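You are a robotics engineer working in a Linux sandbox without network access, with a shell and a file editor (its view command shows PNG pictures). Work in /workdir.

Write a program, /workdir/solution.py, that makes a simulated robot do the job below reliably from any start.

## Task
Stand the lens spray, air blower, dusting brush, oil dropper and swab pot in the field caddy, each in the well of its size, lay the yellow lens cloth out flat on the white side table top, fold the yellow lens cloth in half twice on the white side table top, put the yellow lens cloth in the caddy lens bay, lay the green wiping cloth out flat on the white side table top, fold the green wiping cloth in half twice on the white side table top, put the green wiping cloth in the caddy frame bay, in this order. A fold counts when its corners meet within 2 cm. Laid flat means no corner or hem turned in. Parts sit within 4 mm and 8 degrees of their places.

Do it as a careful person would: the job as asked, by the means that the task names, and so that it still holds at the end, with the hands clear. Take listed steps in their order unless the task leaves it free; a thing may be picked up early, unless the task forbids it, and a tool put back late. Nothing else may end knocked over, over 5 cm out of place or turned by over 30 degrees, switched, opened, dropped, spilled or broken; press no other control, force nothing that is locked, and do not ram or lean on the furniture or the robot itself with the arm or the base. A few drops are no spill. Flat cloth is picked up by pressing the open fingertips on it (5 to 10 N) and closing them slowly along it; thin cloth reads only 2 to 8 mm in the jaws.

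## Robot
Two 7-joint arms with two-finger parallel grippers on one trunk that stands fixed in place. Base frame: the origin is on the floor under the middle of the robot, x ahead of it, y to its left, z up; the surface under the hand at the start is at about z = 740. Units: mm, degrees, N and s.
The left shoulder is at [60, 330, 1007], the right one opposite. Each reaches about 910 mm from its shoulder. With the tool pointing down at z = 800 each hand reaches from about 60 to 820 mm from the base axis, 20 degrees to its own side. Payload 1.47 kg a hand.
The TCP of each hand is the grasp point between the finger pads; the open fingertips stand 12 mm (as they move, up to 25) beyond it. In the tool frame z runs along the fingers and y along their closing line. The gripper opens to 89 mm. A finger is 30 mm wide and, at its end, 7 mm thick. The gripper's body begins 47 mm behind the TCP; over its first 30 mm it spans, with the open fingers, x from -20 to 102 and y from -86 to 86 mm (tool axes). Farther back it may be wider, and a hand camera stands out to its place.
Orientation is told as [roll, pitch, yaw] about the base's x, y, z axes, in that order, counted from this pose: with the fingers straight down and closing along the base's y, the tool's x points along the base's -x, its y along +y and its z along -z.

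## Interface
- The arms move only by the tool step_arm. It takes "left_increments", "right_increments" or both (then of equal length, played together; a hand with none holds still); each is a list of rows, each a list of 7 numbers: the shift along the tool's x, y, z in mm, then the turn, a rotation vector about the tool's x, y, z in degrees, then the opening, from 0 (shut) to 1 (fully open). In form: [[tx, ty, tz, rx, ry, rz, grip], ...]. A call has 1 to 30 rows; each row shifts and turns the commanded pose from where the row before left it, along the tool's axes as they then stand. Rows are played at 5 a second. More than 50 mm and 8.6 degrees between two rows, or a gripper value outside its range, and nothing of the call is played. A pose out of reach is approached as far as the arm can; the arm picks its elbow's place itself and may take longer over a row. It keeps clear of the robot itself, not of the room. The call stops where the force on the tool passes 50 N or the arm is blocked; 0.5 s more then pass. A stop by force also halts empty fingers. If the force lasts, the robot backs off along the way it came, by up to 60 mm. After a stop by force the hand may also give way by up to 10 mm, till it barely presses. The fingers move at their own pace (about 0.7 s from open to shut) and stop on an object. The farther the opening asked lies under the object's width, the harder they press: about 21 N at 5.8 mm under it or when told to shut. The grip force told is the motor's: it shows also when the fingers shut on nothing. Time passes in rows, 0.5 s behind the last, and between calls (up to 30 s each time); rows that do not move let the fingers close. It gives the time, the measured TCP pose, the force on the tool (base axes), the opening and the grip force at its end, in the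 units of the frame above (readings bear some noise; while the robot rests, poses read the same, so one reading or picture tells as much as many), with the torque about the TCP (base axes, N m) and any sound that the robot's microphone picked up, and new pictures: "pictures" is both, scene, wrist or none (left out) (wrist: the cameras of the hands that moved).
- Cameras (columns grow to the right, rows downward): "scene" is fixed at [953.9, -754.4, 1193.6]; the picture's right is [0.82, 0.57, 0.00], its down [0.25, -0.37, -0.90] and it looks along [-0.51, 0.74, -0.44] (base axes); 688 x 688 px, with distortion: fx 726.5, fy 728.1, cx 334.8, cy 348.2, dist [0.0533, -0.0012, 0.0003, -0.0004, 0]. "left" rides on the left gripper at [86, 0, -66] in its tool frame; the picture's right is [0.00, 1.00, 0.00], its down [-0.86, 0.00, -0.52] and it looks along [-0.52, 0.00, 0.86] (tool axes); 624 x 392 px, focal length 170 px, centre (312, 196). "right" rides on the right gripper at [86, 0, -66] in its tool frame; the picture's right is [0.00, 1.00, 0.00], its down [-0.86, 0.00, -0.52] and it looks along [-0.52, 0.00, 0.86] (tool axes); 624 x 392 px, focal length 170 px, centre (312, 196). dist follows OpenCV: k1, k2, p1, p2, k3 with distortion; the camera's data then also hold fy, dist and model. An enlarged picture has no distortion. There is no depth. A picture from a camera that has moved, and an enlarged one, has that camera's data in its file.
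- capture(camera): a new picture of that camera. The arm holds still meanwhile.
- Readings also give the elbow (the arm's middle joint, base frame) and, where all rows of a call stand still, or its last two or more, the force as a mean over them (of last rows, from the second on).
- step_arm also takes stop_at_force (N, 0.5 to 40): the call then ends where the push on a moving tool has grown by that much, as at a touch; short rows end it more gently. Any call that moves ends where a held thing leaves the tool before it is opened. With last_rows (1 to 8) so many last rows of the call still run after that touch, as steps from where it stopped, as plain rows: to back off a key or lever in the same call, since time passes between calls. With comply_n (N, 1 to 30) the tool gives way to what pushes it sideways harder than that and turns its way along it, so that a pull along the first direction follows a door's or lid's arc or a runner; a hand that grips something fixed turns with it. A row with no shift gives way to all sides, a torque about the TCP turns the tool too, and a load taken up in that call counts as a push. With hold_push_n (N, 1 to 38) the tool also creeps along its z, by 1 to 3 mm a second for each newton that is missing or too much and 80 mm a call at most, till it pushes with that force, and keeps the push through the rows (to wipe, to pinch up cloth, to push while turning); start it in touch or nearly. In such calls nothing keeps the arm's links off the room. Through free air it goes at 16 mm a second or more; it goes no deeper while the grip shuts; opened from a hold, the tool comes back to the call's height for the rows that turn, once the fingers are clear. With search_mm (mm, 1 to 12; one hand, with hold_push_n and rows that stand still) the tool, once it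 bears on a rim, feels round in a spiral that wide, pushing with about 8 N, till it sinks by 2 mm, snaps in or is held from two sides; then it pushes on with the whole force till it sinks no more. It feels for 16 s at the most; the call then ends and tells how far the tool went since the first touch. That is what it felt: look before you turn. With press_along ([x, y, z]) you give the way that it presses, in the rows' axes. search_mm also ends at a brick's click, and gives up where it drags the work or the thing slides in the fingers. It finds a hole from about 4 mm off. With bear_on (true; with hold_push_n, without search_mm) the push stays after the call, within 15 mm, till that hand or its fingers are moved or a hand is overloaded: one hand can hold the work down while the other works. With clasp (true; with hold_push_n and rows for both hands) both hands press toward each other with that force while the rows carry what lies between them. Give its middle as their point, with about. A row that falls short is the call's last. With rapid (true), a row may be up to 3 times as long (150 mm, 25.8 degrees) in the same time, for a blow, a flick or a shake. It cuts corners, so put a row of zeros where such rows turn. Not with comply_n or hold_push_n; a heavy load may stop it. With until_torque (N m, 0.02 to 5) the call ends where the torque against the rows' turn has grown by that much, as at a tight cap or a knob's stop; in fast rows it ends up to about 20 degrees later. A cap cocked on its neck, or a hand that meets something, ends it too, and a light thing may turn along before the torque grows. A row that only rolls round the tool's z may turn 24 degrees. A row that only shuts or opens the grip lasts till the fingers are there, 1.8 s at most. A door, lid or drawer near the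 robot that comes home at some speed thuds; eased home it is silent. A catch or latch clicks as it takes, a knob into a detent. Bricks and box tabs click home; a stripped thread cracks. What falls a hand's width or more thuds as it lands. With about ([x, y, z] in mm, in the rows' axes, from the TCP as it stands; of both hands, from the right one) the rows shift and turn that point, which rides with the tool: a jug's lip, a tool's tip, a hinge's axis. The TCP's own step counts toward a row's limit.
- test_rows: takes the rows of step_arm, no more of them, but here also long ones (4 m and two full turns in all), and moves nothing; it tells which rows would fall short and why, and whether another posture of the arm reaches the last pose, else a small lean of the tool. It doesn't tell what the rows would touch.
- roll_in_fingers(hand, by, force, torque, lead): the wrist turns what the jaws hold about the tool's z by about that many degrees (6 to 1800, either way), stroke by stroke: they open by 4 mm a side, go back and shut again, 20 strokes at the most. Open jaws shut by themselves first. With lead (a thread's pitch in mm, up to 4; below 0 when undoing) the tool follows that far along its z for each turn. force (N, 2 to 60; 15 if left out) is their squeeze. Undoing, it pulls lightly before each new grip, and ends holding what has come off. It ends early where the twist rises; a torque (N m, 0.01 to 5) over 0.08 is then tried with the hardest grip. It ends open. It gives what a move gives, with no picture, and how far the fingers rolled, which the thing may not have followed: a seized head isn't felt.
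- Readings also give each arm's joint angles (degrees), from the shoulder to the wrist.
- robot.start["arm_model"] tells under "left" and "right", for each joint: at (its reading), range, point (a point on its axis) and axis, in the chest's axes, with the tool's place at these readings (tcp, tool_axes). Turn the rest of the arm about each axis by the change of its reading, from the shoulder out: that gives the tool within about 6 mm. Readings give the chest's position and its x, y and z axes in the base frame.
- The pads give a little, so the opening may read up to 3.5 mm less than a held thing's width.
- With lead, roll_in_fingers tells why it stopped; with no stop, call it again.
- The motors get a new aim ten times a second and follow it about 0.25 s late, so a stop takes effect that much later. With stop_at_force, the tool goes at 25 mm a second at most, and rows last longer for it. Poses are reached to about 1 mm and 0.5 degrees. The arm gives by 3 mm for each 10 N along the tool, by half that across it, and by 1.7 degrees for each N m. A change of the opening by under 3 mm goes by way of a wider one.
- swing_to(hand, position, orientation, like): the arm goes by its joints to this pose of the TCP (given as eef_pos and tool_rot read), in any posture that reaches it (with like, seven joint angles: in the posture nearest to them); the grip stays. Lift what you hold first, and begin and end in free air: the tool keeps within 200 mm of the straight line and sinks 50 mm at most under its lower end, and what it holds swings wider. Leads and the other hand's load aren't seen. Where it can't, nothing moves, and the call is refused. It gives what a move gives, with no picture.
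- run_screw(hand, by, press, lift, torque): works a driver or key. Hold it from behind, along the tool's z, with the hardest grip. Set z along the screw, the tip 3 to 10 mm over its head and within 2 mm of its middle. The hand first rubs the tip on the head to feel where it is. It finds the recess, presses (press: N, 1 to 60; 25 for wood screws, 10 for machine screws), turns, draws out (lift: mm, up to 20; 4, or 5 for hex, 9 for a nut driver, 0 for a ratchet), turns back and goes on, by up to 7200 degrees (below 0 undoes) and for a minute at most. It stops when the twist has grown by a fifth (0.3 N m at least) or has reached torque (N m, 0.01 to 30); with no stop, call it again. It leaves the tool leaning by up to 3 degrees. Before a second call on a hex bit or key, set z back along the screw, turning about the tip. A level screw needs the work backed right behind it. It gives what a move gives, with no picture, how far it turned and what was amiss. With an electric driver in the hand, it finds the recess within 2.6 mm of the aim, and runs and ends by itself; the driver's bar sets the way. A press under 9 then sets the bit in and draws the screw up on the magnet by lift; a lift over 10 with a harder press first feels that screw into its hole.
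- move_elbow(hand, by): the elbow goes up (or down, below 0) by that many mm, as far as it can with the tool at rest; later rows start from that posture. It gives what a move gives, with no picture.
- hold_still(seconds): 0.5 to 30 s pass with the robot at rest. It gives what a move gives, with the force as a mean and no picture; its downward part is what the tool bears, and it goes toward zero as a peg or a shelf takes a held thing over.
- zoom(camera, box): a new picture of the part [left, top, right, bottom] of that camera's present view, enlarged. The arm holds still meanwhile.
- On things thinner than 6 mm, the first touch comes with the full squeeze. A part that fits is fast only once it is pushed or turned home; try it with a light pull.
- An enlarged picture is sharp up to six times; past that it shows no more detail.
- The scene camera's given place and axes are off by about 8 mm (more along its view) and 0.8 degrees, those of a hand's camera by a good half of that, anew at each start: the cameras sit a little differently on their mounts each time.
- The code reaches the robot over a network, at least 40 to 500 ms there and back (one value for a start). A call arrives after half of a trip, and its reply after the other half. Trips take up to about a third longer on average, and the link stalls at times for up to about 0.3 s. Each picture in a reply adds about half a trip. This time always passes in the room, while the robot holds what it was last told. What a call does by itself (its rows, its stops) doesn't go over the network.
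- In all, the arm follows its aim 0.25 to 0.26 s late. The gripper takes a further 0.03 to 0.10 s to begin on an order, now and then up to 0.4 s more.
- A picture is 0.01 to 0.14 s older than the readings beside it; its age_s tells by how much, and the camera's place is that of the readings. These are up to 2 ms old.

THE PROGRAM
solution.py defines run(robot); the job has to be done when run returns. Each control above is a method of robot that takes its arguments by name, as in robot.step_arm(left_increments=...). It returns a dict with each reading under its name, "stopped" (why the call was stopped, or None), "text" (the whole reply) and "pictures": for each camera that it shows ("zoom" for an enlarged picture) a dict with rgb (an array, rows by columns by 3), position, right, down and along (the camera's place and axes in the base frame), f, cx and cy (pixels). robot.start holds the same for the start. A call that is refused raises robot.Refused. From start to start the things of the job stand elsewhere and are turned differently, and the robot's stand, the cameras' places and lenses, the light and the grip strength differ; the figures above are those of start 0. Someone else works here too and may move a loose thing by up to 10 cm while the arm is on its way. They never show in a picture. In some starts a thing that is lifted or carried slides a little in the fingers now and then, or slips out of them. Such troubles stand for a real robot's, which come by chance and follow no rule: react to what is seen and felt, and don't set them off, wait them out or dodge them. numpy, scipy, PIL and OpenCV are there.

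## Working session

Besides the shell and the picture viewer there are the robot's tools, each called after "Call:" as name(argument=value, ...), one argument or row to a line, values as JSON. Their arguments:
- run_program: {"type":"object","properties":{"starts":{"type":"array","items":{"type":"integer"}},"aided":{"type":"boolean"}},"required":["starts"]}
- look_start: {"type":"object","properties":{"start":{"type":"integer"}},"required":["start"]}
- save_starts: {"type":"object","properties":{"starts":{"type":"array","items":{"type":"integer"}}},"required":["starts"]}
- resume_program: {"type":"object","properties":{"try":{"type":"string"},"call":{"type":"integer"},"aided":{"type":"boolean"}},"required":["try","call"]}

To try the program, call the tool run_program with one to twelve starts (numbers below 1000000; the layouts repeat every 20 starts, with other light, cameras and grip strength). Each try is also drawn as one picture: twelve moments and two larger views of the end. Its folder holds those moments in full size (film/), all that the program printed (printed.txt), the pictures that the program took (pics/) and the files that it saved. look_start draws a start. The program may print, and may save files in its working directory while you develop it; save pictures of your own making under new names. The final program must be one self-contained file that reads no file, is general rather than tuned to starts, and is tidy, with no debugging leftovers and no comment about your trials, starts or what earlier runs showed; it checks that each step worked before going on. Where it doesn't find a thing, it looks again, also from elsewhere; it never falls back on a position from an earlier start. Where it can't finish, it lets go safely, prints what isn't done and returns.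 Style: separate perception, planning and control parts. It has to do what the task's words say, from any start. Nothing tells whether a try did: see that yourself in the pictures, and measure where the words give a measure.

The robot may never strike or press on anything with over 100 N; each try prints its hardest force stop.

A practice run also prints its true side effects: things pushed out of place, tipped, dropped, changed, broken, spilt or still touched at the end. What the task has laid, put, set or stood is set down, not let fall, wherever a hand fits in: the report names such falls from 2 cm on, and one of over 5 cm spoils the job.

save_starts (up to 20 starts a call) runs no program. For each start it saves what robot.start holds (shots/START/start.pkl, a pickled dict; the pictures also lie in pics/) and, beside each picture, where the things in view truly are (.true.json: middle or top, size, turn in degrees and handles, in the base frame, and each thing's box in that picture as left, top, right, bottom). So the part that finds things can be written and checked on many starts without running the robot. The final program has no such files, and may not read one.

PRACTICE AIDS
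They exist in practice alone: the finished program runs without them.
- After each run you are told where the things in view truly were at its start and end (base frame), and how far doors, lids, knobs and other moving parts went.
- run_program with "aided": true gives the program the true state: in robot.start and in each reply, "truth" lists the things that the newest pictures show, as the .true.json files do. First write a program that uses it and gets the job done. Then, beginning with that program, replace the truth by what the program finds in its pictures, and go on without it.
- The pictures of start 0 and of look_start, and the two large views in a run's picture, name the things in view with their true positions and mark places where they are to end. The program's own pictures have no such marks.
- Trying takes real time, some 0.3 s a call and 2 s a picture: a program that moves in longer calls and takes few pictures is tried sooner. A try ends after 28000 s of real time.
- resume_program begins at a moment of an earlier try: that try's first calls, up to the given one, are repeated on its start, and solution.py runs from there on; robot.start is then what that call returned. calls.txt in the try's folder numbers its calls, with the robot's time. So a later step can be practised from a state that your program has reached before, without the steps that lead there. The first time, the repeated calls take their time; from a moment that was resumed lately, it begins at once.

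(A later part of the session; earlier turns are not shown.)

```bash
cd /workdir; cat src/g_tools.py
```

```text
# ======================================================================================
# Control: looking round, and standing the tools in their wells
# ======================================================================================

PARK = {"left": pose_at((310, 360), 1100, 0, 10), "right": pose_at((360, -300), 1000, 0, 15)}


class Lookout:
    """Keeps the scene up to date."""

    def __init__(self, arms):
        self.arms, self.scene = arms, Scene()

    def visit(self, gap=None, pictures="wrist", **poses):
        """Takes the empty hands up and over to these poses and gives the pictures from there."""
        arms = self.arms
        arms.follow({hand: [arms.lifted(hand, HOVER_Z), pose] for hand, pose in poses.items()},
                    gap=gap, rest=3, pictures=pictures)
        views = arms.views()
        if "right" in poses:
            arms.untwist_right_arm()
        return views

    def free_hand(self, hand):
        """Parks the other hand, out of this one's way."""
        other = HANDS[hand == "left"]
        if not self.arms.reached(other, PARK[other]):
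            self.visit(pictures="none", **{other: PARK[other]})

    def first_look(self):
        """Calibrates the hand cameras and finds the table, the caddy and the tools."""
        arms, scene = self.arms, self.scene
        views = arms.views()
        side = {hand: np.sign(arms.pose[hand].heading) for hand in HANDS}
        inward = (max(arms.position("left")[0], 500), min(arms.position("left")[1], 280))
        arms.go("left", pose_at(inward, 1020, 150 * side["left"]))
        arms.lean_left_elbow(np.mean(LEFT_LEAN))
        for left, right in ((((460, 270), 980, 90 * side["left"]), ((440, -110), 960, 95 * side["right"])),
                            (((440, 280), 1000, 0, 10), ((440, -110), 980, 0)),
                            (((500, 260), 960, -60), ((480, -150), 950, -80))):
            views += self.visit(left=pose_at(*left), right=pose_at(*right))
        arms.mounts.update(calibrate_mounts(views))
        scene.table = find_table(views) or Frame((560, 0), 0)
        views += self.look_over(0)
        arms.mounts.update(calibrate_mounts(views))
        scene.table = find_table(views)
        note('mounts', arms.mounts, 'table', scene.table.origin, scene.table.angle)
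        if scene.table is None:
            raise Trouble("the white side table was not found")
        self.find_caddy(views)
        self.find_tools(views)
        for cloth in CLOTHS:
            middle, radius = self.find_cloth(cloth, views)
            note(cloth.name, middle, radius, truth(cloth))
            scene.heaps[cloth] = Block(Frame(middle, 0), np.zeros(2), radius, TABLE_Z + 30)

    def look_over(self, round_number):
        """Pictures of the whole table, from other places in each round."""
        def over(x, y, z, heading, tilt):
            shift = 45.0 * toward(130.0 * round_number) * (round_number > 0)
            x, y = self.scene.table.to_base((x, y)) + shift
            return pose_at((np.clip(x, 400, 700), min(y, 280)), z, heading + 15 * (round_number % 3), tilt)

        return (self.visit(left=over(-160, 150, 980, 0, 30), right=over(-120, -260, 950, -10, 30))
                + self.visit(left=over(-30, 130, 970, 20, 20), right=over(70, -250, 950, 20, 30)))

    def find_caddy(self, views=None):
        for round_number in range(1, 4):
            views = views or self.look_over(round_number)
            caddy = find_caddy(views)
            if caddy is not None:
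                views.sort(key=lambda view: length(view.place[:2] - caddy.to_base((150, 0))))
                self.scene.caddy, quality = fit_caddy(views[:3], caddy, 8.0)
                note('caddy', self.scene.caddy.origin, self.scene.caddy.angle, quality)
                if quality > 0.25:
                    return
            views = None
        raise Trouble("the caddy was not found")

    def check_caddy(self, hand):
        """Measures the caddy from a hand that is over its wells. False if it isn't there."""
        corners = self.scene.caddy.to_base([(60, -95), (60, 95), (230, -95), (230, 95)])
        view = self.arms.look(hand, at_height(corners, TABLE_Z + CADDY_RIM))
        caddy, quality = fit_caddy([view], self.scene.caddy, 5.0)
        note('  caddy', caddy.to_base((150, 0)) - self.scene.caddy.to_base((150, 0)), caddy.angle, quality)
        if quality > 0.18:
            self.scene.caddy = caddy
        return quality > 0.18

    def find_tools(self, views=None, round_number=1, doubted=None):
        """Finds each tool anew that isn't in its well. The doubted one may well have fallen over."""
        scene = self.scene
        views = views or self.look_over(round_number)
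        for tool in TOOLS:
            if tool not in scene.seated:
                stance, like = find_standing(views, tool, scene.table)
                note(tool.name, stance and stance.foot[:2] - truth(tool), like)
                sure = like > (0.3 if tool == doubted else 0.13)
                scene.loose[tool] = stance if sure else self.search(tool, views)

    def search(self, tool, views):
        """Looks closely at each place that shows a tool's colour. Gives its stance, or None."""
        scene = self.scene
        fits = [fit_fallen(views, tool, spot) for spot in colour_spots(views, tool, scene.table)]
        note('  search', [(stance.foot + tool_height(tool) / 2 * stance.axis, like) for stance, like in fits], truth(tool, 3))
        for stance, _ in sorted(fits, key=lambda fit: -fit[1])[:3]:
            spot = stance.foot + main_band(tool)[1] * stance.axis
            stance, like = fit_fallen(self.circle_round(spot), tool, spot)
            note('  close', stance.foot + tool_height(tool) / 2 * stance.axis, stance.axis * 100, like, truth(tool, 3), truth_tilt(tool))
            if like > 0.15:
                if stance.axis[2] > 0.98 and length(stance.foot - scene.seat(tool).foot) < 7:
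                    scene.seated.add(tool)
                return standing(stance.foot, stance.foot[2]) if stance.axis[2] > 0.99 else stance
        return None

    def find_cloth(self, cloth, views=None):
        for round_number in range(1, 4):
            found = find_cloth(views or self.look_over(round_number), cloth, self.scene.table)
            if found is not None:
                return found
            views = None
        raise Trouble(f"the {cloth.name} was not found")

    def cloth_outline(self, cloth, place):
        """Looks at a cloth from straight above, beginning where it is believed to be."""
        arms, scene, best = self.arms, self.scene, None
        for count in range(4):
            by_caddy = scene.caddy.to_local(place)[1] < CADDY_SIZE[1] / 2
            hand, other = HANDS[::-1] if by_caddy else HANDS
            pose = viewing_pose(place, 290 if by_caddy else 370, 0, 10)
            pose.pos[1] = min(pose.pos[1], scene.table.origin[1] + TABLE_SIZE[1] / 2 - 120)
            while reach_margin(hand, pose) < 10 and pose.pos[0] > 400:
                pose.pos[0] -= 20
            self.visit(None, "none", **{hand: pose, other: PARK[other]})
            frame = place + box_corners((260 if by_caddy else 360) + 80 * count)
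            view = arms.look(hand, at_height(frame, TABLE_Z))
            outline, whole = find_outline(view, cloth, scene.table, TABLE_Z + 2 + CADDY_FLOOR * by_caddy)
            if outline is not None and whole and length(outline.middle - place) < 70:
                return outline
            best = outline or best
            place = self.find_cloth(cloth)[0] if outline is None else outline.middle
        if best is None:
            raise Trouble(f"the {cloth.name} was not found")
        return best

    def circle_round(self, spot):
        """Enlarged pictures of a spot from three sides."""
        hand = "left" if spot[1] > 0 and length((spot - SHOULDER["right"])[:2]) > 720 else "right"
        ahead, views = bearing(spot - SHOULDER[hand]), []
        self.free_hand(hand)
        for turn in (180, -70, 70):
            pose = viewing_pose(spot[:2] + 85 * toward(ahead + turn), 295, ahead)
            pose.pos[1] = min(pose.pos[1], PARK["left"].pos[1])
            while reach_margin(hand, pose) < 10 and length(pose.pos[:2]) > 500:
                pose.pos[:2] -= 20 * toward(ahead)
            self.visit(FULL_GAP, "none", **{hand: pose})
            views.append(self.arms.look(hand, spot + at_height(box_corners(180), 0)))
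        return views


class ToolWork:
    """Stands the tools in their wells. The left hand helps only where the right one can't reach."""

    def __init__(self, arms, lookout):
        self.arms, self.lookout, self.scene = arms, lookout, lookout.scene

    def stand_in_wells(self):
        scene, setbacks = self.scene, 0
        while len(scene.seated) < len(TOOLS):
            loose = [tool for tool in TOOLS if tool not in scene.seated]
            astray = [tool for tool in loose if scene.loose[tool] is None or scene.loose[tool].axis[2] < 0.99]
            tool = (astray or loose)[0]
            if scene.loose[tool] is not None:
                if tool in astray:
                    self.recover(tool)
                elif self.stand_in_well(tool):
                    continue
            setbacks += 1
            if setbacks > 20:
                raise Trouble(f"the {tool.name} could not be stood in its well")
            self.lookout.find_tools(round_number=setbacks, doubted=tool)

    def stand_in_well(self, tool):
        """False if the upright tool doesn't end in its well."""
        scene, blocks = self.scene, self.scene.blocks(tool)
        hold = plan_hold("right", tool, scene.loose[tool].foot, 20, blocks)
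        if hold is None:
            self.recover(tool)
            return False
        end = plan_hold("right", tool, scene.seat(tool).foot, 8, blocks, [hold.pose.tilt])
        if end is None:
            self.shift_one_of(self.neighbours(tool, scene.seat(tool).foot))
            return False
        hold = self.hover(tool, hold)
        return hold is not None and self.take(hold) and self.insert(tool, hold, end)

    def holds(self, hold):
        return abs(self.arms.opening(hold.hand) - hold.width) < max(0.25 * hold.width, 4.5)

    def hover(self, tool, hold):
        """Measures a tool from just above it. Gives the hold set right, or None if it isn't there."""
        arms, hand, stance = self.arms, hold.hand, self.scene.stance(tool)
        self.lookout.free_hand(hand)
        arms.go(hand, arms.lifted(hand, HOVER_Z), raised(hold.pose, HOVER_Z), gap=hold.gap, rest=3)
        found, quality = fit_tool([arms.look(hand, box_round(stance, tool, 20))], tool, stance, 12.0)
        note(tool.name, hand, hold.pose, 'room', clearance(hold.pose, hold.gap, self.scene.blocks(tool)), 'hover', found.foot + tool_height(tool) / 2 * found.axis - truth(tool, 3), quality)
        if quality < 0.27:
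            return None
        self.scene.loose[tool] = found
        return hold._replace(pose=hold.pose._replace(pos=hold.pose.pos + found.foot - stance.foot))

    def take(self, hold):
        """Comes down round a tool and shuts the fingers. False, and open again, if it isn't held."""
        arms, hand, pose = self.arms, hold.hand, hold.pose
        stopped = (arms.go(hand, raised(pose, min(pose.pos[2] + 65, HOVER_Z)), step=30)
                   or arms.go(hand, pose, step=10, stop_at_force=6))
        if not stopped and arms.reached(hand, pose):
            arms.set_gaps([hand], hold.width + 3)
            arms.set_gaps([hand], 0.0)
            note('  closed', arms.opening(hand), arms.force(hand), arms.position(hand) - pose.pos)
            if self.holds(hold):
                return True
            arms.set_gaps([hand], hold.gap)
        note('  not taken', stopped, arms.position(hand) - pose.pos)
        return False

    def carry(self, tool, hold, end):
        """Takes the held tool to just above the end pose. False if it is lost."""
        arms, scene, hand = self.arms, self.scene, hold.hand
        load = in_hand(tool_skin(tool, scene.loose[tool]), arms.pose[hand])
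        scene.loose[tool] = None
        scene.seated.discard(tool)
        route = low_route(arms.pose[hand], end.pose, load, scene.blocks())
        if not arms.go(hand, *route, eased=True, rest=2) and self.holds(hold):
            return True
        self.give_up_load(hand)
        return False

    def give_up_load(self, hand):
        """Sets down on the free table whatever still hangs in the fingers."""
        arms = self.arms
        note('  lost', arms.opening(hand), arms.position(hand))
        if arms.opening(hand) > 1.5:
            spots = table_grid(self.scene.table, TABLE_Z)[20:-20:5, 20:-20:5].reshape(-1, 3)
            blocks = self.scene.blocks() + list(self.scene.heaps.values())
            free = np.min([level_gap(block, spots) for block in blocks], axis=0)
            spot = spots[(np.minimum(free, 110) - length(spots - arms.position(hand)) / 10).argmax()]
            high = arms.lifted(hand, HOVER_Z + 30)
            arms.go(hand, high, pose_at(spot, high.pos[2], high.heading, high.tilt), eased=True)
            arms.go(hand, raised(arms.pose[hand], TABLE_Z + 20), step=10, stop_at_force=3)
            arms.set_gaps([hand], 60.0, 3)
        arms.go(hand, arms.lifted(hand, HOVER_Z))

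    def insert(self, tool, hold, end):
        """Carries the held tool to its well, lowers it in and lets go. False if it doesn't end there."""
        arms, scene, hand = self.arms, self.scene, hold.hand
        behind = (hold.pose.pos - arms.position(hand))[:2] @ toward(hold.pose.heading)
        if not self.carry(tool, hold, end):
            return False
        if not self.lookout.check_caddy(hand):
            self.give_up_load(hand)
            self.lookout.find_caddy()
            return False
        foot = scene.seat(tool).foot - at_height(behind * toward(end.pose.heading), 0.0)
        if not self.feel_into_well(end._replace(pose=holding_pose(tool, foot, *end.pose[1:]))):
            self.give_up_load(hand)
            return False
        arms.set_gaps([hand], end.gap, 2)
        arms.go(hand, arms.lifted(hand, HOVER_Z), eased=True, rest=2)
        self.lookout.check_caddy(hand)
        seat = scene.seat(tool)
        _, quality = fit_tool([arms.look(hand, box_round(seat, tool, 15))], tool, seat, 2.0)
        note('  seated', quality, truth(tool, 3), truth_tilt(tool))
        if quality > 0.25:
            scene.seated.add(tool)
        return tool in scene.seated

    def feel_into_well(self, end):
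        """Lowers the held tool till it stands on the well's floor, trying round about if it meets the rim."""
        arms, hand, pose = self.arms, end.hand, end.pose
        shifts = [np.zeros(2)] + [radius * toward(turn) for radius, count in ((1.4, 6), (2.8, 10), (4.4, 14))
                                  for turn in np.arange(count) * 360 / count * (count / 2 + 1) % 360 + radius * 20]
        for shift in shifts:
            aim = pose_at(pose.pos[:2] + shift, pose.pos[2] - 3, pose.heading, pose.tilt)
            over = raised(aim, max(arms.position(hand)[2] + 3, pose.pos[2] + CADDY_RIM))
            arms.go(hand, over, raised(over, over.pos[2] - 2), aim, step=5, stop_at_force=4)
            high = arms.position(hand)[2] - pose.pos[2]
            note('  high', high, shift, arms.position(hand)[:2] - aim.pos[:2], arms.opening(hand))
            if not self.holds(end):
                return False
            if high < 17:
                return True
        return False

    def neighbours(self, tool, place):
        """The other tools near a place, the nearest first."""
        distances = {other: length((stance.foot - place)[:2]) for other in TOOLS if other != tool
                     for stance in [self.scene.stance(other)] if stance is not None}
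        return [other for other in sorted(distances, key=distances.get) if distances[other] < 170]

    def recover(self, tool):
        """Brings a tool that has fallen, or is hard to get at, a step nearer to standing free."""
        scene = self.scene
        if self.shift_one_of([tool]):
            return
        stance = scene.stance(tool)
        near = self.neighbours(tool, stance.foot + tool.balance * stance.axis)
        if near and plan_shifting(tool, scene, near):
            if self.shift_one_of([other for other in near if plan_shifting(tool, scene, [other])] + near):
                return
        rolling = plan_rolling(tool, scene)
        note('  rolling', rolling)
        if rolling is not None and stance.axis[2] < 0.99:
            self.roll(*rolling)

    def shift_one_of(self, tools):
        """Moves the first of these tools that can be taken to the free table. False if none can."""
        for tool in tools:
            plan = plan_shifting(tool, self.scene)
            note('  shift', tool.name, plan)
            if plan is not None:
                hold, end = self.hover(tool, plan[0]), plan[1]
                if hold is not None and self.take(hold) and self.carry(tool, hold, end):
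                    self.set_down(end)
                    note('  set down', truth(tool, 3), truth_tilt(tool), np.round(self.arms.reply[end.hand + '_joint angles']))
                return True
        return False

    def set_down(self, end):
        arms, hand = self.arms, end.hand
        arms.go(hand, raised(end.pose, end.pose.pos[2] - 10), step=5, stop_at_force=3)
        arms.set_gaps([hand], end.gap, 3)
        pose = arms.pose[hand]
        arms.go(hand, pose._replace(pos=pose.pos - 45 * tool_axes(*pose[1:])[:, 2]), step=20)

    def roll(self, hand, pose, way):
        arms = self.arms
        self.lookout.free_hand(hand)
        arms.go(hand, arms.lifted(hand, HOVER_Z), raised(pose, HOVER_Z), gap=0.0)
        arms.go(hand, raised(pose, pose.pos[2] + 25))
        if arms.go(hand, raised(pose, pose.pos[2] - 6), step=5, stop_at_force=2):
            arms.go(hand, shifted_by(arms.pose[hand], 40 * way), step=4, hold_push_n=3)
```

```bash
cd /workdir; cat src/e_plan.py; cat dev/harness.py dev/lib.py dev/fake.py dev/pr.sh dev/show.py dev/ed.py dev/replay.py
```

```text
# ======================================================================================
# Planning: reach, clearance and the tools' ways
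# ======================================================================================

HOLD_TILTS, HOVER_Z = (30.0, 20.0), 935.0

# An obstacle that stands on the table: a rectangle, grown by a radius, up to a height.
Block = namedtuple("Block", "frame half radius top")

# How a hand holds a tool: its pose, the width between the jaws, and their gap when they are open.
Hold = namedtuple("Hold", "hand pose width gap")


class Scene:
    """What is believed of the table, the caddy, the tools and the cloths that lie about."""

    def __init__(self):
        self.table = self.caddy = None
        self.loose, self.seated, self.heaps = {}, set(), {}

    def seat(self, tool):
        """The tool's stance in its well."""
        return standing(self.caddy.to_base(tool.well), TABLE_Z + CADDY_FLOOR)

    def stance(self, tool):
        return self.seat(tool) if tool in self.seated else self.loose.get(tool)

    def blocks(self, *without):
        """All that a hand has to keep clear of. Beyond the table's sides are a bench and a wall."""
        def block(frame, middle, half, radius, top):
            return Block(Frame(frame.to_base(middle), frame.angle), np.array(half), radius, top)

        beside = TABLE_SIZE[1] / 2 + 500
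        blocks = [block(self.table, (0, -beside), (900, 500), 0, TABLE_Z + 50),
                  block(self.table, (0, -beside - 50), (900, 500), 0, TABLE_Z + 90),
                  block(self.table, (0, beside - 12), (900, 500), 0, TABLE_Z + 2000)]
        half, top = CADDY_SIZE / 2 - 1.5, TABLE_Z + CADDY_WALL
        blocks += [block(self.caddy, (0, y), (half[0], 0), 1.5, top) for y in (-half[1], half[1])]
        blocks += [block(self.caddy, (x, 0), (0, half[1]), 1.5, top)
                   for x in (half[0], -half[0], *(c.bay[0] + BAY_SIZE[0] / 2 + 1.5 for c in CLOTHS))]
        for tool in TOOLS:
            blocks.append(block(self.caddy, tool.well, (0, 0), tool.well_radius + 3,
                                TABLE_Z + CADDY_RIM))
            stance = self.stance(tool)
            if tool not in without and stance is not None:
                for height in np.linspace(tool_height(tool), 5, 10):
                    middle, radius = stance.foot + height * stance.axis, tool_radius(tool, height)
                    blocks.append(Block(Frame(middle[:2], 0), np.zeros(2), radius,
                                        middle[2] + radius * length(stance.axis[:2])))
        return blocks


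def reach_margin(hand, pose):
    """How much farther (mm) the arm could stretch in this pose; below 0 it falls short."""
    fingers = tool_axes(pose.heading, pose.tilt)[:, 2]
    wrist = pose.pos - 247.0 * fingers - SHOULDER[hand]
    along = wrist @ fingers
    stretch = 640.0 - np.hypot(along, length(wrist - along * fingers) - 76.0)
    twist = 155.0 - abs(pose.heading - bearing(wrist))
    return float(min(stretch, 4 * twist, length(wrist[:2]) - 170.0))


def easy_heading(hand, xy, heading, period=360.0):
    """The lap of this heading that twists the wrist least."""
    ahead = bearing(np.asarray(xy)[:2] - SHOULDER[hand][:2])
    return ahead + (heading - ahead + period / 2) % period - period / 2


class ArmModel:
    """An arm's joints. Its lean is the angle by which the elbow is swung from straight up to the right."""

    def __init__(self, start, hand):
        self.joints, self.chest = start["arm_model"][hand], np.array(start["chest position"], float)

    def links(self, angles):
        """A point on each joint's axis, the axes, the TCP and the tool's axes."""
        joints, points, axes = self.joints, np.zeros((7, 3)), np.zeros((7, 3))
        turn, shift = np.eye(3), self.chest
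        for i, change in enumerate(np.radians(np.subtract(angles, joints["at"]))):
            points[i], axes[i] = turn @ joints["point"][i] + shift, turn @ joints["axis"][i]
            step = cv2.Rodrigues(change * axes[i])[0]
            turn, shift = step @ turn, step @ (shift - points[i]) + points[i]
        return points, axes, turn @ joints["tcp"] + shift, turn @ np.transpose(joints["tool_axes"])

    def lean(self, angles):
        points = self.links(angles)[0]
        right, elbow = unit(np.cross(points[4] - points[0], UP)), points[3] - points[0]
        return bearing([elbow @ np.cross(right, unit(points[4] - points[0])), elbow @ right])

    def step_to(self, angles, pos, axes):
        """The least change of the joints toward a pose, and the change that leaves the hand at rest."""
        points, spins, tcp, tool = self.links(angles)
        slopes = np.hstack([np.cross(spins, tcp - points) / 1000, spins]).T
        miss = np.r_[(pos - tcp) / 1000, Rotation.from_matrix(axes @ tool.T).as_rotvec()]
        step = slopes.T @ np.linalg.solve(slopes @ slopes.T + 1e-5 * np.eye(6), miss)
        return np.degrees(step), np.linalg.svd(slopes)[2][-1]

    def leans_along(self, angles, poses):
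        """The lean now and at each pose, for an arm that moves its joints as little as it can."""
        leans = [self.lean(angles)]
        for pose in poses:
            for share in (0.5, 1.0):
                angles = angles + share * self.step_to(angles, pose.pos, tool_axes(*pose[1:]))[0]
            leans.append(self.lean(angles))
        return np.array(leans)

    def with_lean(self, angles, goal):
        """The joint angles that leave the hand where it is and bring the lean nearest to the goal."""
        low, high = np.transpose(self.joints["range"])
        hand = self.links(angles)[2:]
        for _ in range(200):
            step, idle = self.step_to(angles, *hand)
            moved = min((angles + step + way * idle for way in (-2, 2)),
                        key=lambda trial: abs(self.lean(trial) - goal))
            if abs(self.lean(angles) - goal) < 1.5 or ((moved < low + 2) | (moved > high - 2)).any():
                break
            angles = moved
        return angles


@functools.lru_cache(maxsize=None)
def gripper_skin(gap):
    """Points on the gripper's surface, in tool axes."""
    points = []
    for low, high in gripper_boxes(gap):
        steps = [np.linspace(a, b, int((b - a) / 10) + 2) for a, b in zip(low, high)]
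        grid = np.stack(np.meshgrid(*steps), axis=-1).reshape(-1, 3)
        points.append(grid[((grid == low) | (grid == high)).any(axis=1)])
    return np.vstack(points)


def tool_skin(tool, stance):
    """Points on a tool's surface."""
    across = np.linalg.svd(stance.axis[None])[2][1:]
    return np.vstack([stance.foot + height * stance.axis
                      + circle(tool_radius(tool, height), 8.0)[0] @ across
                      for height in np.linspace(0, tool_height(tool), 8)])


def placed(points, pose):
    """Points that ride with a hand, in the base frame."""
    return points @ tool_axes(pose.heading, pose.tilt).T + pose.pos


def in_hand(points, pose):
    return (points - pose.pos) @ tool_axes(pose.heading, pose.tilt)


def level_gap(block, points):
    return length(np.maximum(abs(block.frame.to_local(points)) - block.half, 0)) - block.radius


def clearance(pose, gap, blocks, least=0.0):
    """How far the gripper stays from the blocks when it comes down to this pose, if over the least."""
    points = placed(gripper_skin(round(gap)), pose)
    nearest = 40.0
    for block in blocks:
        low = points[points[:, 2] < block.top + nearest]
        if len(low) and level_gap(block, pose.pos) < 330:
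            nearest = min(nearest, np.hypot(np.maximum(level_gap(block, low), 0),
                                            np.maximum(low[:, 2] - block.top, 0)).min())
            if nearest <= least:
                break
    return float(nearest)


def low_route(start, end, load, blocks):
    """Poses from above start to above end, as low as keeps the hand and its load (in tool axes) clear."""
    skin = np.vstack([load, gripper_skin(round(np.ptp(load[:, 1])))[::2]])
    count = int(max(length((end.pos - start.pos)[:2]) / 20, abs(end.heading - start.heading) / 6,
                    abs(end.tilt - start.tilt) / 6)) + 2
    route = [Pose(*(a + share * (b - a) for a, b in zip(start, end)))
             for share in np.linspace(0, 1, count)]
    heights = []
    for pose in route:
        points = placed(skin, pose)
        lift = max(TABLE_Z + 8 - points[:, 2].min(), 8.0)
        for block in blocks:
            if block.top < TABLE_Z + 200 and level_gap(block, pose.pos) < 330:
                lift = max(lift, (block.top - points[level_gap(block, points) < 16, 2]).max(initial=0))
        heights.append(pose.pos[2] + lift + 14)
    heights = ndimage.maximum_filter1d(heights, 3, mode="nearest")
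    heights = np.minimum(np.maximum.accumulate(heights), np.maximum.accumulate(heights[::-1])[::-1])
    return [raised(pose, z) for pose, z in zip(route, heights)]


def holding_pose(tool, foot, heading, tilt):
    """The pose in which a hand holds an upright tool with its foot there."""
    height, behind = tool.hold
    return pose_at(foot[:2] - behind * toward(heading), foot[2] + height, heading, tilt)


def roomiest(hand, choices, blocks, least=1.0):
    """Of pairs (Hold, bonus), the Hold within reach that is best for room and bonus, or None."""
    best = (-np.inf, None)
    for hold, bonus in sorted(choices, key=lambda choice: -choice[1]):
        reach = min(reach_margin(hand, hold.pose), reach_margin(hand, raised(hold.pose, HOVER_Z)))
        bonus += min(reach, 40.0) / 10
        if reach > 5 and bonus + 14.0 > best[0]:
            room = clearance(hold.pose, hold.gap, blocks, least)
            if room > least and bonus + min(room, 14.0) > best[0]:
                best = bonus + min(room, 14.0), hold
    return best[1]


def plan_hold(hand, tool, foot, spare, blocks, tilts=HOLD_TILTS):
    """How to take or leave an upright tool there, with the jaws open by so much more, or None."""
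    ahead = bearing(foot - SHOULDER[hand])
    return roomiest(hand, [(Hold(hand, holding_pose(tool, foot, ahead + turn, tilt), tool.width,
                                 tool.width + spare), tilt / 2 - abs(turn) / 30)
                           for tilt in tilts for turn in np.arange(-130.0, 131.0, 5.0)], blocks)


def tilt_that_turns(pose, axis, rise):
    """The tilt at which an axis that rides with the hand rises by this angle on its camera side."""
    return pose.tilt + wrap(rise - bearing([axis[:2] @ toward(pose.heading), axis[2]]))


def holding_places(tool):
    """The heights along a tool at which the pads find an even stretch, and its width there."""
    for height in tool.balance + np.array([0, 8, -8, 16, -16, -28, 30, 47]):
        radii = tool_radius(tool, height + np.arange(-15, 16))
        if (radii > max(0.8 * radii.max(), 4.0)).sum() >= 8:
            yield height, 2 * radii.max()


def plan_fallen_hold(hand, tool, stance, blocks):
    """How to take a tool across its axis, if possible so that it can be stood up, or None."""
    steep = abs(stance.axis[2]) > 0.9
    turns = np.arange(0, 360, 20.0) if steep else np.add.outer([0, 180], [0, -10, 10]).ravel()
    choices = []
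    for (height, width), turn, tilt in itertools.product(holding_places(tool), turns,
                                                         (-20, 0, 20, 40, 58)):
        middle = stance.foot + height * stance.axis
        heading = easy_heading(hand, middle, bearing(stance.axis) + turn)
        for depth, spare in itertools.product((8, 15, 20, 23.7), (18, 7)):
            pose = Pose(middle - depth * tool_axes(heading, tilt)[:, 2], heading, tilt)
            lowest = placed(gripper_skin(round(width)), pose)[:, 2].min()
            if TABLE_Z + 1.5 < lowest < middle[2] - 4 and depth < fingertip(width) - 0.5:
                rights = height >= tool.balance and stands_up(tilt_that_turns(pose, stance.axis, 90))
                choices.append((Hold(hand, pose, width, width + spare),
                                14.0 * rights + spare / 2 - abs(height - tool.balance) / 6 - depth / 4
                                - abs(tilt) / 15 - abs(wrap(2 * turn)) * length(stance.axis[:2]) / 4))
    return roomiest(hand, choices, blocks, 0.5)


def stands_up(tilt):
    return -36 <= tilt <= 72


def plan_setting_down(hold, tool, stance, scene):
    """How to leave a tool held like this on the free table, handy for the right arm: upright if it
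    can be, else lying so that it can be stood up next. None if there is no place."""
    skin = in_hand(tool_skin(tool, stance), hold.pose)
    blocks = scene.blocks(tool) + list(scene.heaps.values())
    spots = table_grid(scene.table, TABLE_Z)[12:-12:6, 12:-12:6].reshape(-1, 3)
    free = np.min([level_gap(block, spots) for block in blocks], axis=0)
    for rise in (90, 0, 180):
        tilt = tilt_that_turns(hold.pose, stance.axis, rise)
        hanging = placed(skin, pose_at((0, 0), 0, 0, tilt))
        z = TABLE_Z - hanging[:, 2].min()
        lowest = placed(gripper_skin(round(hold.width)), pose_at((0, 0), z, 0, tilt))[:, 2].min()
        if not stands_up(tilt) or lowest < TABLE_Z - 4 * (rise != 90):
            continue
        choices = []
        for (spot, room), turn in itertools.product(zip(spots, free), (45, 0, 90, -45, -90)):
            ahead, away = bearing(spot - SHOULDER["right"]), length((spot - SHOULDER["right"])[:2])
            heading = easy_heading(hold.hand, spot, ahead + turn + 180 * (rise == 180))
            pose = pose_at(spot[:2] - turned(heading) @ hanging.mean(axis=0)[:2], z, heading, tilt)
            next_pose = pose_at(spot, HOVER_Z, *((ahead, 15) if rise == 90 else (ahead + turn, -20)))
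            if (room > (50 if rise == 90 else 65) and away > 380 + 2 * max(tilt, 0)
                    and reach_margin("right", next_pose) > 25):
                choices.append((hold._replace(pose=pose, gap=hold.width + 16), min(room, 110) / 5
                                - length(spot - hold.pose.pos) / 40 - abs(turn - 45) / 10))
        end = roomiest(hold.hand, choices, blocks, 8.0)
        if end is not None:
            return end
    return None


def plan_shifting(tool, scene, without=()):
    """How either hand can take a tool and where it leaves it, as two Holds, or None."""
    stance, blocks = scene.stance(tool), scene.blocks(tool, *without)
    for hand in reversed(HANDS):
        hold = (stance.axis[2] > 0.99 and plan_hold(hand, tool, stance.foot, 10, blocks, (30, 15, 0))
                or plan_fallen_hold(hand, tool, stance, blocks))
        end = hold and plan_setting_down(hold, tool, stance, scene)
        if end:
            return hold, end
    return None


def plan_rolling(tool, scene):
    """The hand and pose that set shut fingers on a fallen tool, and the way to roll it, or None."""
    stance, blocks = scene.stance(tool), scene.blocks(tool)
    skin = tool_skin(tool, stance)
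    top = stance.foot + tool.balance * stance.axis + tool.width / 2 * UP
    for way in sorted((bearing(stance.axis) + 90, bearing(stance.axis) - 90), key=lambda way: -min(
            level_gap(block, skin + at_height(15 * toward(way), 0)).clip(max=15).mean()
            for block in blocks)):
        for hand in reversed(HANDS):
            pose = pose_at(top[:2] - 10 * toward(way), top[2] + fingertip(0),
                           easy_heading(hand, top, way, 180))
            if roomiest(hand, [(Hold(hand, pose, 0, 0), 0)], blocks):
                return hand, pose, toward(way)
    return None


def box_round(stance, tool, margin):
    """Points that frame a tool with a margin."""
    ends = [stance.foot, stance.foot + tool_height(tool) * stance.axis]
    reach = tool.width / 2 + margin
    return [end + (dx, dy, 0) for end in ends for dx in (-reach, reach) for dy in (-reach, reach)]


def viewing_pose(point, height, heading, tilt=30.0):
    """The pose that puts a hand's camera this high, straight over a point."""
    return Pose(at_height(point, TABLE_Z + height) - tool_axes(heading, tilt) @ CAMERA_PLACE,
                heading, tilt)
import lib, pickle, traceback, os
from lib import *
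class Spy:
    def __init__(s,robot):
        s.r=robot; s.start=robot.start; s.Refused=robot.Refused; s.T={}; s.log=[]; s.n=0; s.t=0; s.t0=time.time(); s.note(robot.start,'start',{})
    def note(s,rep,name,k):
        for t in rep.get('truth',[]): s.T[t['name']]=t
        s.t=rep.get('t',s.t)
        pics={c:{a:b for a,b in p.items() if a!='rgb'} for c,p in rep.get('pictures',{}).items()}
        s.log.append(dict(n=s.n,name=name,args={a:b for a,b in k.items() if 'incre' not in a},rep={a:b for a,b in rep.items() if a not in('pictures','arm_model')},pics=pics))
        if rep.get('stopped') and 'as was asked' not in rep['stopped']: print(f'  [{s.n}] STOP:',rep['stopped'][:160])
        for l in rep['text'].split('\n'):
            if name!='start' and not l.startswith(('left_','right_','chest','t:')) and 'joints allow' not in l and 'stopped in' not in l and 'times; it has' not in l and 'mean' not in l and 'so far' not in l and l.strip(): print(f'  [{s.n}] >',l[:200])
        return rep
    def __getattr__(s,n):
        def f(**k):
            rep=getattr(s.r,n)(**k); s.n+=1
            return s.note(rep,n,k)
        return f
SPY=None
def fmt(a):
    if isinstance(a,(float,np.floating)): return '%.2f'%a
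    if isinstance(a,np.ndarray): return str(np.round(a,1).tolist()).replace(' ','')
    if isinstance(a,dict): return ' '.join(f'{k}:{fmt(v)}' for k,v in a.items())
    if isinstance(a,(tuple,list)): return '('+' '.join(fmt(v) for v in a)+')'
    return str(a)
def note(*a): print(f'[{SPY.n} t{SPY.t:.0f} r{time.time()-SPY.t0:.0f}]',*map(fmt,a))
def truth(thing,n=2): return np.array(SPY.T.get(thing.name,{}).get('centre',[np.nan]*3)[:n])
def truth_tilt(thing): return SPY.T.get(thing.name,{}).get('tilt')
def corners(cloth): return np.array(SPY.T.get(cloth.name,{}).get('own_corners',[[np.nan]*3]*4))
def true_state(cloth):
    t=SPY.T.get(cloth.name)
    return '' if t is None else f"open {t['lies_open']} top {t['top_z']} "+str([[int(v) for v in c] for c in t['own_corners']]).replace(' ','')
lib.note,lib.truth,lib.truth_tilt,lib.corners,lib.true_state=note,truth,truth_tilt,corners,true_state
def wrapped(robot,body,quiet=True):
    global SPY
    SPY=Spy(robot); made=[]
    if 'arm_model' not in robot.start: robot.start['arm_model']=pickle.load(open('/workdir/shots/0/start.pkl','rb'))['arm_model']
    robot.start.setdefault('chest position',[0,0,1007.2]); init=Arms.__init__
    def hook(s,r): init(s,r); made.append(s)
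    Arms.__init__=hook
    try: body(SPY)
    except Exception: traceback.print_exc(file=__import__('sys').stdout)
    pickle.dump(dict(log=SPY.log,mounts=made[0].mounts if made else None),open('log.pkl','wb'))
    note('END')
    if quiet: print(' '*2100)
import glob, time
for _f in sorted(glob.glob('/workdir/src/*.py')):
    exec(compile(open(_f).read(), _f, 'exec'))
np.set_printoptions(suppress=True,precision=2,linewidth=160)
from off import *
import lib
lib.truth=lambda *a:0; lib.truth_tilt=lambda *a:0; lib.true_state=lambda *a:''; lib.corners=lambda *a:0
class Fake:
    class Refused(Exception): pass
    def __init__(s,n):
        s.start=pickle.load(open(f'/workdir/shots/{n}/start.pkl','rb')); s.M={h:ArmModel(s.start,h) for h in HANDS}
        s.q={h:np.array(s.start[h+'_joint angles'],float) for h in HANDS}; s.p={h:read_pose(s.start,h) for h in HANDS}; s.gap={h:89. for h in HANDS}; s.n=0; s.maxy=0; s.warn=[]
    def rep(s,stopped=None):
        s.n+=1; r=dict(stopped=stopped,pictures={},text='')
        for h in HANDS:
            r.update({h+'_eef_pos':s.p[h][0].copy(),h+'_tool_rot':Rotation.from_matrix(s.p[h][1]@TOOL_AT_ZERO).as_euler('xyz',degrees=True),h+'_finger_gap':max(s.gap[h],1.5),h+'_force':[0,0,0],h+'_joint angles':s.q[h].copy(),h+'_elbow':s.M[h].links(s.q[h])[0][3]})
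        return r
    def step_arm(s,left_increments=(),right_increments=(),**k):
        if left_increments and right_increments: assert len(left_increments)==len(right_increments)
        for i in range(max(len(left_increments),len(right_increments))):
            assert i<30
            for h,rows in (('left',left_increments),('right',right_increments)):
                if rows:
                    r=np.array(rows[i]); assert length(r[:3])<=50 and length(r[3:6])<=8.6 and 0<=r[6]<=1
                    p,R=s.p[h]; s.p[h]=(p+R@r[:3],R@Rotation.from_rotvec(r[3:6],degrees=True).as_matrix()); s.gap[h]=r[6]*89
                    for f in (.3,.5,1,1): s.q[h]=s.q[h]+f*s.M[h].step_to(s.q[h],*s.p[h])[0]
                    P,_,t,_=s.M[h].links(s.q[h]); lo,hi=np.transpose(s.M[h].joints['range'])
                    if length(t-s.p[h][0])>3 or (s.q[h]<lo).any() or (s.q[h]>hi).any(): s.warn.append((s.n,h,np.round(s.p[h][0]),np.round(s.q[h])))
                    if h=='left': s.maxy=max(s.maxy,P[3,1])
            if k.get('stop_at_force')==2 and length(s.p['left'][0]-s.p['right'][0])>228: return s.rep('force')
        return s.rep()
    def swing_to(s,hand,position,orientation,like):
        q=np.array(like)
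        for _ in range(30): q=q+.5*s.M[hand].step_to(q,*s.p[hand])[0]
        s.q[hand]=q; return s.rep()
    def move_elbow(s,hand,by):
        M=s.M[hand]; z=M.links(s.q[hand])[0][3,2]+by; c=[M.with_lean(s.q[hand],g) for g in range(15,75,5)]
        s.q[hand]=min(c,key=lambda q:abs(M.links(q)[0][3,2]-z)); return s.rep()
def poly(pts):
    pts=np.array(pts,float); o=pts.min(0)-20; c=np.round(pts-o).astype(np.int32)[:,::-1]; m=np.zeros((500,500),np.uint8); cv2.fillPoly(m,[c],1)
    return Outline(cv2.findContours(m,cv2.RETR_EXTERNAL,cv2.CHAIN_APPROX_NONE)[0][0],m.shape,o)
#!/bin/bash
# pr.sh RUN from-pattern lines
grep -v '^ *$' /workdir/runs/$1/printed.txt | sed -n "/${2:-.}/,\$p" | grep -v -E "${4:-^zzz}" | cut -c1-${5:-210} | head -${3:-40}
import sys,glob; sys.path.insert(0,'/workdir/dev')
from sheet import sheet
import os
run=sys.argv[1]; cols=int(sys.argv[2]) if len(sys.argv)>2 else 4; sc=float(sys.argv[3]) if len(sys.argv)>3 else .6
run=glob.glob(f'/workdir/runs/{run}*')[0]
f=sorted(glob.glob(f'{run}/pics/*.png'))
if len(sys.argv)>4: f=eval('f['+sys.argv[4]+']')
sheet(f,'/workdir/viz/s0.png',cols,sc,labels=[os.path.basename(x)[:-4] for x in f]); print(len(f))
def sub(p,*pairs):
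    p='/workdir/'+p; s=open(p).read()
    for a,b in pairs:
        assert a in s,(p,a)
        s=s.replace(a,b)
    open(p,'w').write(s)
def cut(p,start,end,new):
    p='/workdir/'+p; s=open(p).read(); a=s.index(start); b=s.index(end,a+1) if end else len(s)
    open(p,'w').write(s[:a]+new+s[b:])
from off import *
import glob,os
def run_views(run):
    """{call n: [Views]} of a run, with the true things at each call"""
    d=glob.glob(f'/workdir/runs/{run}*')[0]; L=pickle.load(open(d+'/log.pkl','rb')); M=L['mounts']
    files={}
    for f in sorted(glob.glob(d+'/pics/*.png')): files.setdefault(os.path.basename(f).split('_',1)[1][:-4],[]).append(f)
    out={}; T={}; TT={}; last=None
    for e in L['log']:
        if 'left_eef_pos' in e['rep']: last=e['rep']
        for t in e['rep'].get('truth',[]): T[t['name']]=t
        TT[e['n']]=dict(T)
        for c,p in e['pics'].items():
            f=files[c].pop(0); hand=e['args'].get('camera',c) if c=='zoom' else c
            if hand=='scene': continue
            pic=dict(p); pic['rgb']=cv2.imread(f)[...,::-1].copy(); v=View(pic,hand,last,M); v.file=f; v.n=e['n']
            out.setdefault(e['n'],[]).append(v)
    return out,TT,L
def table_of(T):
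    t=[v for k,v in T.items() if 'table' in k][0]; return Frame(t['centre'][:2] if 'centre' in t else t['top'][:2],0)
```

```bash
cd /workdir; time python3 /tmp/t6.py; cat dev/cl2.py | sed -n 60,188p
```

```text
1 [660.  98.] calls 127 max elbow y 244 451 [(59, 'right', array([654.,  86., 900.]), array([ 33.,  66.,  10.,  26., -10.,  88., -26.]))] [(119, 'right', array([654.,  86., 840.]), array([ 36.,  51.,  -1.,  63.,   1.,  66., -28.]))]
4 [560. 198.] calls 130 max elbow y 237 505 [(59, 'right', array([559., 186., 900.]), array([ 41.,  51.,   0.,  54.,   2.,  75., -14.]))] [(129, 'right', array([486., -77., 950.]), array([ 41., 110.,   8., -76., -20., 136.,  23.]))]
5 [560.  98.] calls 126 max elbow y 235 0 [] []
8 [510.  99.] calls 130 max elbow y 349 6 [(65, 'right', array([ 280., -107.,  906.]), array([ 38., -54.,  21., 182.,  33.,  17., -16.]))] [(65, 'right', array([ 351., -184.,  817.]), array([ 78., -25., -58., 181.,  18., -21., -44.]))]
10 [510. 148.] calls 132 max elbow y 235 0 [] []
14 [610. 148.] calls 127 max elbow y 316 449 [(57, 'right', array([604., 136., 900.]), array([ 43.,  85.,  10., -10., -11., 105., -23.]))] [(119, 'right', array([604., 136., 900.]), array([ 37.,  50.,   6.,  55.,  -5.,  75., -20.]))]
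18 [610.  99.] calls 128 max elbow y 348 1 [(123, 'right', array([493.,  14., 960.]), array([-52.,  -3.,  91., 133.,  32.,  14., -36.]))] [(123, 'right', array([493.,  14., 960.]), array([-52.,  -3.,  91., 133.,  32.,  14., -36.]))]
    ang=bearing(A-B); P={'left':s.spot(A,ang,gap,margin),'right':s.spot(B,ang,gap,margin)}
    H=wrap(ang-90); drift={'left':-toward(ang),'right':toward(ang)}
    pinch2(b,{h:pose_at(P[h],0,H) for h in HANDS},gap=gap,drift=drift)
    P={h:b.pose[h].pos[:2] for h in HANDS}
    turn=wrap(90-bearing(P['left']-P['right'])); mid=(P['left']+P['right'])/2; side=np.sign((turned(turn)@(s.mid-mid))[0])
    print('pair',P,'turn',turn,'side',side,'w',length(P['left']-P['right']))
    xe=x_near if side>0 else x_far; x0=xe+side*(L+55); w=length(P['left']-P['right'])
    def at(c,z,t,w,tilt=0): return {h:pose_at(np.array(c)+turned(t)@unit(P[h]-mid)*w/2,z,H+t,tilt) for h in HANDS}
    T=25 if side>0 else 0
    keys=[at(mid+(s.mid-mid)*.5,880,turn*.2,w),at(mid+(np.array([x0,mid_y])-mid)*.7,780+L,turn*.7,w,T/2),at([x0,mid_y],800+L,turn,w,T)]
    b.follow({h:[k[h] for k in keys] for h in HANDS},eased=True,rest=2); st(b,c,'hang'); show(b,'hang')
    k=at([x0,mid_y],800+L,turn,330,T)
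    b.follow({h:[k[h]] for h in HANDS},step=3,stop_at_force=2.0); show(b,'taut'); w=length(b.position('left')-b.position('right')); print('w',w)
    b.robot.hold_still(seconds=.5); st(b,c,'taut')
    if zoom: zoom_at(b,[x0,mid_y,900],200)
    w-=6
    keys=[at([x0-side*10,mid_y],755+L,turn,w,T),at([xe+side*50,mid_y],785,turn,w),at([xe,mid_y],770,turn,w)]
    b.follow({h:[k[h] for k in keys] for h in HANDS},eased=True); show(b,'down')
    if zoom: zoom_at(b,[450,mid_y,780],200)
    release2(b,HANDS,gap,{'left':np.array([0,-1.]),'right':np.array([0,1.])})
def true_pairs(b,c,s):
    C=oc(b,c)[:,:2]; V=s.poly; hit={}
    for i,p in enumerate(C):
        d=length(V-p); j=d.argmin()
        if d[j]<16: hit[i]=V[j]
    return hit,[(hit[i],hit[(i+1)%4]) for i in range(4) if i in hit and (i+1)%4 in hit]
def assign(A,B):
    opts=[]
    for l,r in ((A,B),(B,A)):
        m=min(reach('left',pose_at(l,772,0)),reach('right',pose_at(r,772,0)),30); t=abs(wrap(90-bearing(l-r)))
        opts.append((m-t,l,r))
    return max(opts,key=lambda o:o[0])[1:]

def arc(h0,p0,p1,H,top,t0=0,t1=0,zend=772,n=12):
    out=[]
    for s in np.linspace(0,1,n+1)[1:]:
        f=(1-np.cos(np.pi*s))/2*.5+s*.5
        z=767+(zend-767)*s+top*np.sin(np.pi*s)
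        out.append(pose_at(p0+(p1-p0)*f,z,H,t0+(t1-t0)*s))
    return out
def fold1(b,c,s,short=30,tilt=0,top=85,gap=26,margin=9,zend=774):
    C=s.box[np.argsort(s.box[:,0])]; nearc=C[:2][np.argsort(-C[:2,1])]; far=C[2:][np.argsort(-C[2:,1])]
    ang=bearing(far[0]-far[1]); H=wrap(ang-90); drift={'left':-toward(ang),'right':toward(ang)}
    P={h:s.spot(far[i],ang,gap,margin) for i,h in enumerate(HANDS)}
    pinch2(b,{h:pose_at(P[h],0,H) for h in HANDS},gap=gap,drift=drift)
    span=length(far.mean(0)-nearc.mean(0)); u=toward(H)
    b.follow({h:arc(h,b.pose[h].pos[:2],b.pose[h].pos[:2]-u*(span-margin-short),H,top,0,tilt,zend) for h in HANDS},rest=1); show(b,'over'); st(b,c,'over')
    zoom_at(b,[*nearc[1]+[50,40],770],110)
    release2(b,HANDS,gap,drift); zoom_at(b,[*nearc[1]+[50,40],770],110)
    if tilt: b.follow({h:[pose_at(b.pose[h].pos,860,H,0)] for h in HANDS})
def fold2(b,c,s,short=30,tilt=0,top=85,gap=30,margin=12,across=False,zend=778,h='left',push=7):
    C=s.box[np.argsort(s.box[:,1])]; e0=C[2:].mean(0); e1=C[:2].mean(0); u=unit(e0-e1); H=bearing(u)
    ang=H if across else H+90
    P=e0-u*(margin+(gap/2+3.5 if across else 0)); Hh=near(h,P,ang-90) if across else H
    pinch2(b,{h:pose_at(P,0,Hh)},gap=gap,push=push)
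    b.follow({h:arc(h,P,e1+u*short,Hh,top,0,tilt,zend)},rest=1); show(b,'over',[h]); st(b,c,'over')
    zoom_at(b,[*e1+[0,50],770],110)
    release2(b,[h],gap); zoom_at(b,[*e1+[0,50],770],110)
    if tilt: b.go(h,pose_at(b.pose[h].pos,860,Hh,0))

def spread(b,c):
    C=oc(b,c)[:,:2]; return [int(length(C[i]-C[j])) for i,j in itertools.combinations(range(4),2)]
def drape1(b,c,s,gap=34,inset=14,xe=500,drag=50,zend=770):
    C=s.box[np.argsort(s.box[:,1])]; l=C[2:].mean(0); r=C[:2].mean(0); u=unit(l-r); H=bearing(u)
    P={'left':l-u*inset,'right':r+u*inset}; HH={'left':H,'right':H}
    pinch2(b,{h:pose_at(P[h],0,HH[h]) for h in HANDS},gap=gap)
    f=toward(H-90); d1=xe-(l+r)[0]/2; d0=d1-110-drag
    def at(d,z): return {h:pose_at(P[h]+f*d,z,HH[h]) for h in HANDS}
    keys=[at(0,850),at(d0*.5,900),at(d0,900)]
    b.follow({h:[k[h] for k in keys] for h in HANDS},eased=True,step=30,rest=2); st(b,c,'hang'); show(b); zoom_at(b,[*(l+r)/2+f*d0,820],170)
    keys=[at(d0+20,868),at(d1-40,785),at(d1,zend)]
    b.follow({h:[k[h] for k in keys] for h in HANDS},eased=True,step=30); zoom_at(b,[*(l+r)/2+f*(d1-50),770],170)
    release2(b,HANDS,20)
def drape2(b,c,s,gap=40,inset=16,tilt=45,push=8,way=-1,h='right',drag=50):
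    C=s.box[np.argsort(s.box[:,0])]; e=C[2:].mean(0); u=unit(e-C[:2].mean(0)); H=bearing(u); P=e-u*inset
    if h=='right': b.go('left',pose_at([400,330],1000,0,10))
    pinch2(b,{h:pose_at(P,0,H)},gap=gap,push=push)
    f=toward(H+90)*way; Q=P-u*40
    b.go(h,pose_at(P-u*10,850,H,tilt*.3),pose_at(Q-f*60,950,H,tilt),pose_at(Q-f*(80+drag),950,H,tilt),eased=True,step=30,rest=2); st(b,c,'hang'); show(b,'',[h]); zoom_at(b,[*Q-f*(80+drag),850],130)
    b.go(h,pose_at(Q-f*(60+drag),900,H,tilt),pose_at(Q+f*40,790,H,tilt),pose_at(Q+f*80,774,H,tilt),eased=True,step=30); zoom_at(b,[*Q+f*20,770],130)
    release2(b,[h],20); zoom_at(b,[*Q+f*20,770],130)

def drape2(b,c,s,gap=40,inset=16,tilt=45,push=8,h='right',end=(520,76),H2=90,way=0):
    C=s.box[np.argsort(s.box[:,0])]; e=C[2:].mean(0); u=unit(e-C[:2].mean(0)); H=bearing(u); P=e-u*inset
    if h=='right': b.go('left',pose_at([400,330],1000,0,10))
    pinch2(b,{h:pose_at(P,0,H)},gap=gap,push=push)
    f=toward(way); E=np.array(end,float)
    b.go(h,pose_at(P-u*10,850,H,tilt*.3),pose_at(P-u*40,940,H+(H2-H)*.3,tilt*.8),pose_at(E-f*225,935,H2,tilt),eased=True,step=40,rest=1); st(b,c,'hang'); show(b,'',[h])
    b.go(h,pose_at(E-f*200,918,H2,tilt),pose_at(E-f*150,897,H2,tilt),pose_at(E-f*30,785,H2,tilt),pose_at(E,774,H2,tilt),eased=True,step=35)
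    release2(b,[h],20); zoom_at(b,[*E-f*60,770],130)
def apex(b,c,s):
    m=oc(b,c)[:,:2].mean(0); i=np.argmax(length(s.box-m)); a=s.hull[np.argmin(length(s.hull-s.box[i]))]; return a,unit(s.box[(i+2)%4]-s.box[i])

def carry(b,c,s,B,gap=46,inner=30,push=3,tilt=0,h='right',H2=-137,endf=62,pat=False):
    a,u=apex(b,c,s); H=H2+wrap(bearing(-u)+47); P=a+u*(inner-gap/2); print(a,u,H,P)
    b.follow({h:[raised(b.pose[h],900),pose_at(P,850,H,tilt),pose_at(P,774,H,tilt)],'left':[pose_at([400,330],1000,0,10)]*3},gap=gap)
    b.set_gaps([h],gap,3,hold_push_n=push); show(b,'on',[h]); zoom_at(b,[*P,770],90)
    p=b.pose[h]; b.play({h:[(p._replace(pos=p.pos+at_height(u,0)*(gap-max(g,4))/2),g) for g in [*np.linspace(gap,8,6)[1:],0,0,0,0]]}); show(b,'closed',[h]); zoom_at(b,[*P,770],90)
    f=toward(-47); E=B+f*endf; P=b.pose[h].pos[:2]
    b.go(h,pose_at(P+u*40,850,H,tilt),pose_at(P+u*100,945,H,tilt),pose_at(E-f*225,945,H2,tilt),eased=True,rest=1); st(b,c,'hang a'); zoom_at(b,[*E-f*190,850],150); show(b,'',[h])
    b.go(h,pose_at(E-f*200,925,H2,tilt),pose_at(E-f*150,903,H2,tilt),pose_at(E-f*20,790,H2,tilt),pose_at(E,778,H2,tilt),eased=True,step=30); zoom_at(b,[*B,770],130)
    release2(b,[h],16); zoom_at(b,[*B,770],130); st(b,c,'bay'); print(spread(b,c))
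    if pat:
        b.go(h,pose_at(E-f*5,830,H2),gap=0); b.go(h,pose_at(E+f*8,770,H2),stop_at_force=5); show(b,'pat',[h]); b.robot.hold_still(seconds=1); b.go(h,raised(b.pose[h],860)); zoom_at(b,[*B,770],130); st(b,c,'pat')
    b.go(h,pose_at(B-73*toward(H2),960,H2,10)); b.look(h,at_height([B-100,B+100],744))

def offs(b,c,f,tag):
    C=oc(b,c); n=np.array([-f[1],f[0]]); m=C.mean(0)
    d=max(length(C[i]-C[j]) for i,j in itertools.combinations(range(4),2))
    print(tag,'3d %.0f'%d,'xy',max(spread(b,c)),'f',((C[:,:2]-m[:2])@f).round(),'n',((C[:,:2]-m[:2])@n).round(),'z',C[:,2]-740,'top',b.robot.T[c.name]['top_z'],'len %.0f'%((b.position('right')[:2]-m[:2])@f))
def grab_apex(b,c,s,gap=46,inner=30,H0=-90,h='right',z=770):
    a,u=apex(b,c,s); H=near(h,a,bearing(u)+90); H=H0+(H-H0+90)%180-90; P=a+u*(inner-gap/2)
    b.follow({h:[raised(b.pose[h],900),pose_at(P,850,H),pose_at(P,z,H)],'left':[pose_at([400,380],1000,0,10)]*3},gap=gap,rest=1)
    p=b.pose[h]; b.play({h:[(p._replace(pos=p.pos+at_height(u,0)*(gap-max(g,4))/2),g) for g in [*np.linspace(gap,8,6)[1:],0,0,0,0]]}); show(b,'closed',[h])
    P=b.pose[h].pos[:2]; b.go(h,pose_at(P+u*40,850,H),pose_at(P+u*100,945,H),eased=True)

def grab2(b,c,s,phi=45,gap=40,inner=20,along=16,h='right',z=769,pin=1.,T=None,t0=0,pic=True):
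    a,u=apex(b,c,s); w=turned(-phi)@u; e=turned(90)@w; H=bearing(-e); P=a+w*(inner-gap/2)+e*along; T=phi if T is None else T
    b.follow({h:[raised(b.pose[h],900),pose_at(P,850,H,t0),pose_at(P,z,H,t0)],'left':[pose_at([400,380],1000,0,10)]*3},gap=gap,rest=1)
    if pic: zoom_at(b,[*P,770],90)
    p=b.pose[h]; b.play({h:[(p._replace(pos=p.pos+pin*at_height(w,0)*(gap-max(g,4))/2),g) for g in [*np.linspace(gap,8,6)[1:],0,0,0,0]]}); show(b,'closed',[h])
    P=b.pose[h].pos[:2]; b.go(h,pose_at(P+u*40,850,H+(90-H)*.3,T*.6),pose_at(P+u*100,945,H+(90-H)*.7,T),eased=True); return T
def relay(b,c,T,name,h='right',step=40):
    f=np.array([1.,0]); E=np.array([530,70.]); path=[(200,920),(150,899),(20,786),(0,774)]
    b.go(h,pose_at(E-f*215,940,90,T),eased=True,rest=1); offs(b,c,f,'  hang'); zoom_at(b,[*E-f*215,850],130)
    b.go(h,*[pose_at(E-f*d,z,90,T) for d,z in path],eased=True,step=step); release2(b,[h],16); offs(b,c,f,name)
    zoom_at(b,[*E-f*60,770],120)
    b.follow({'right':[raised(b.pose['right'],860),pose_at([400,-200],900,60,10)],'left':[pose_at([367,76],1030,0,10)]*2},rest=1)
    return Shape(b.look('left',at_height([[300,-70],[580,220]],740)),c,[440,76])
real	0m28.150s
user	0m28.127s
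sys	0m0.224s
```

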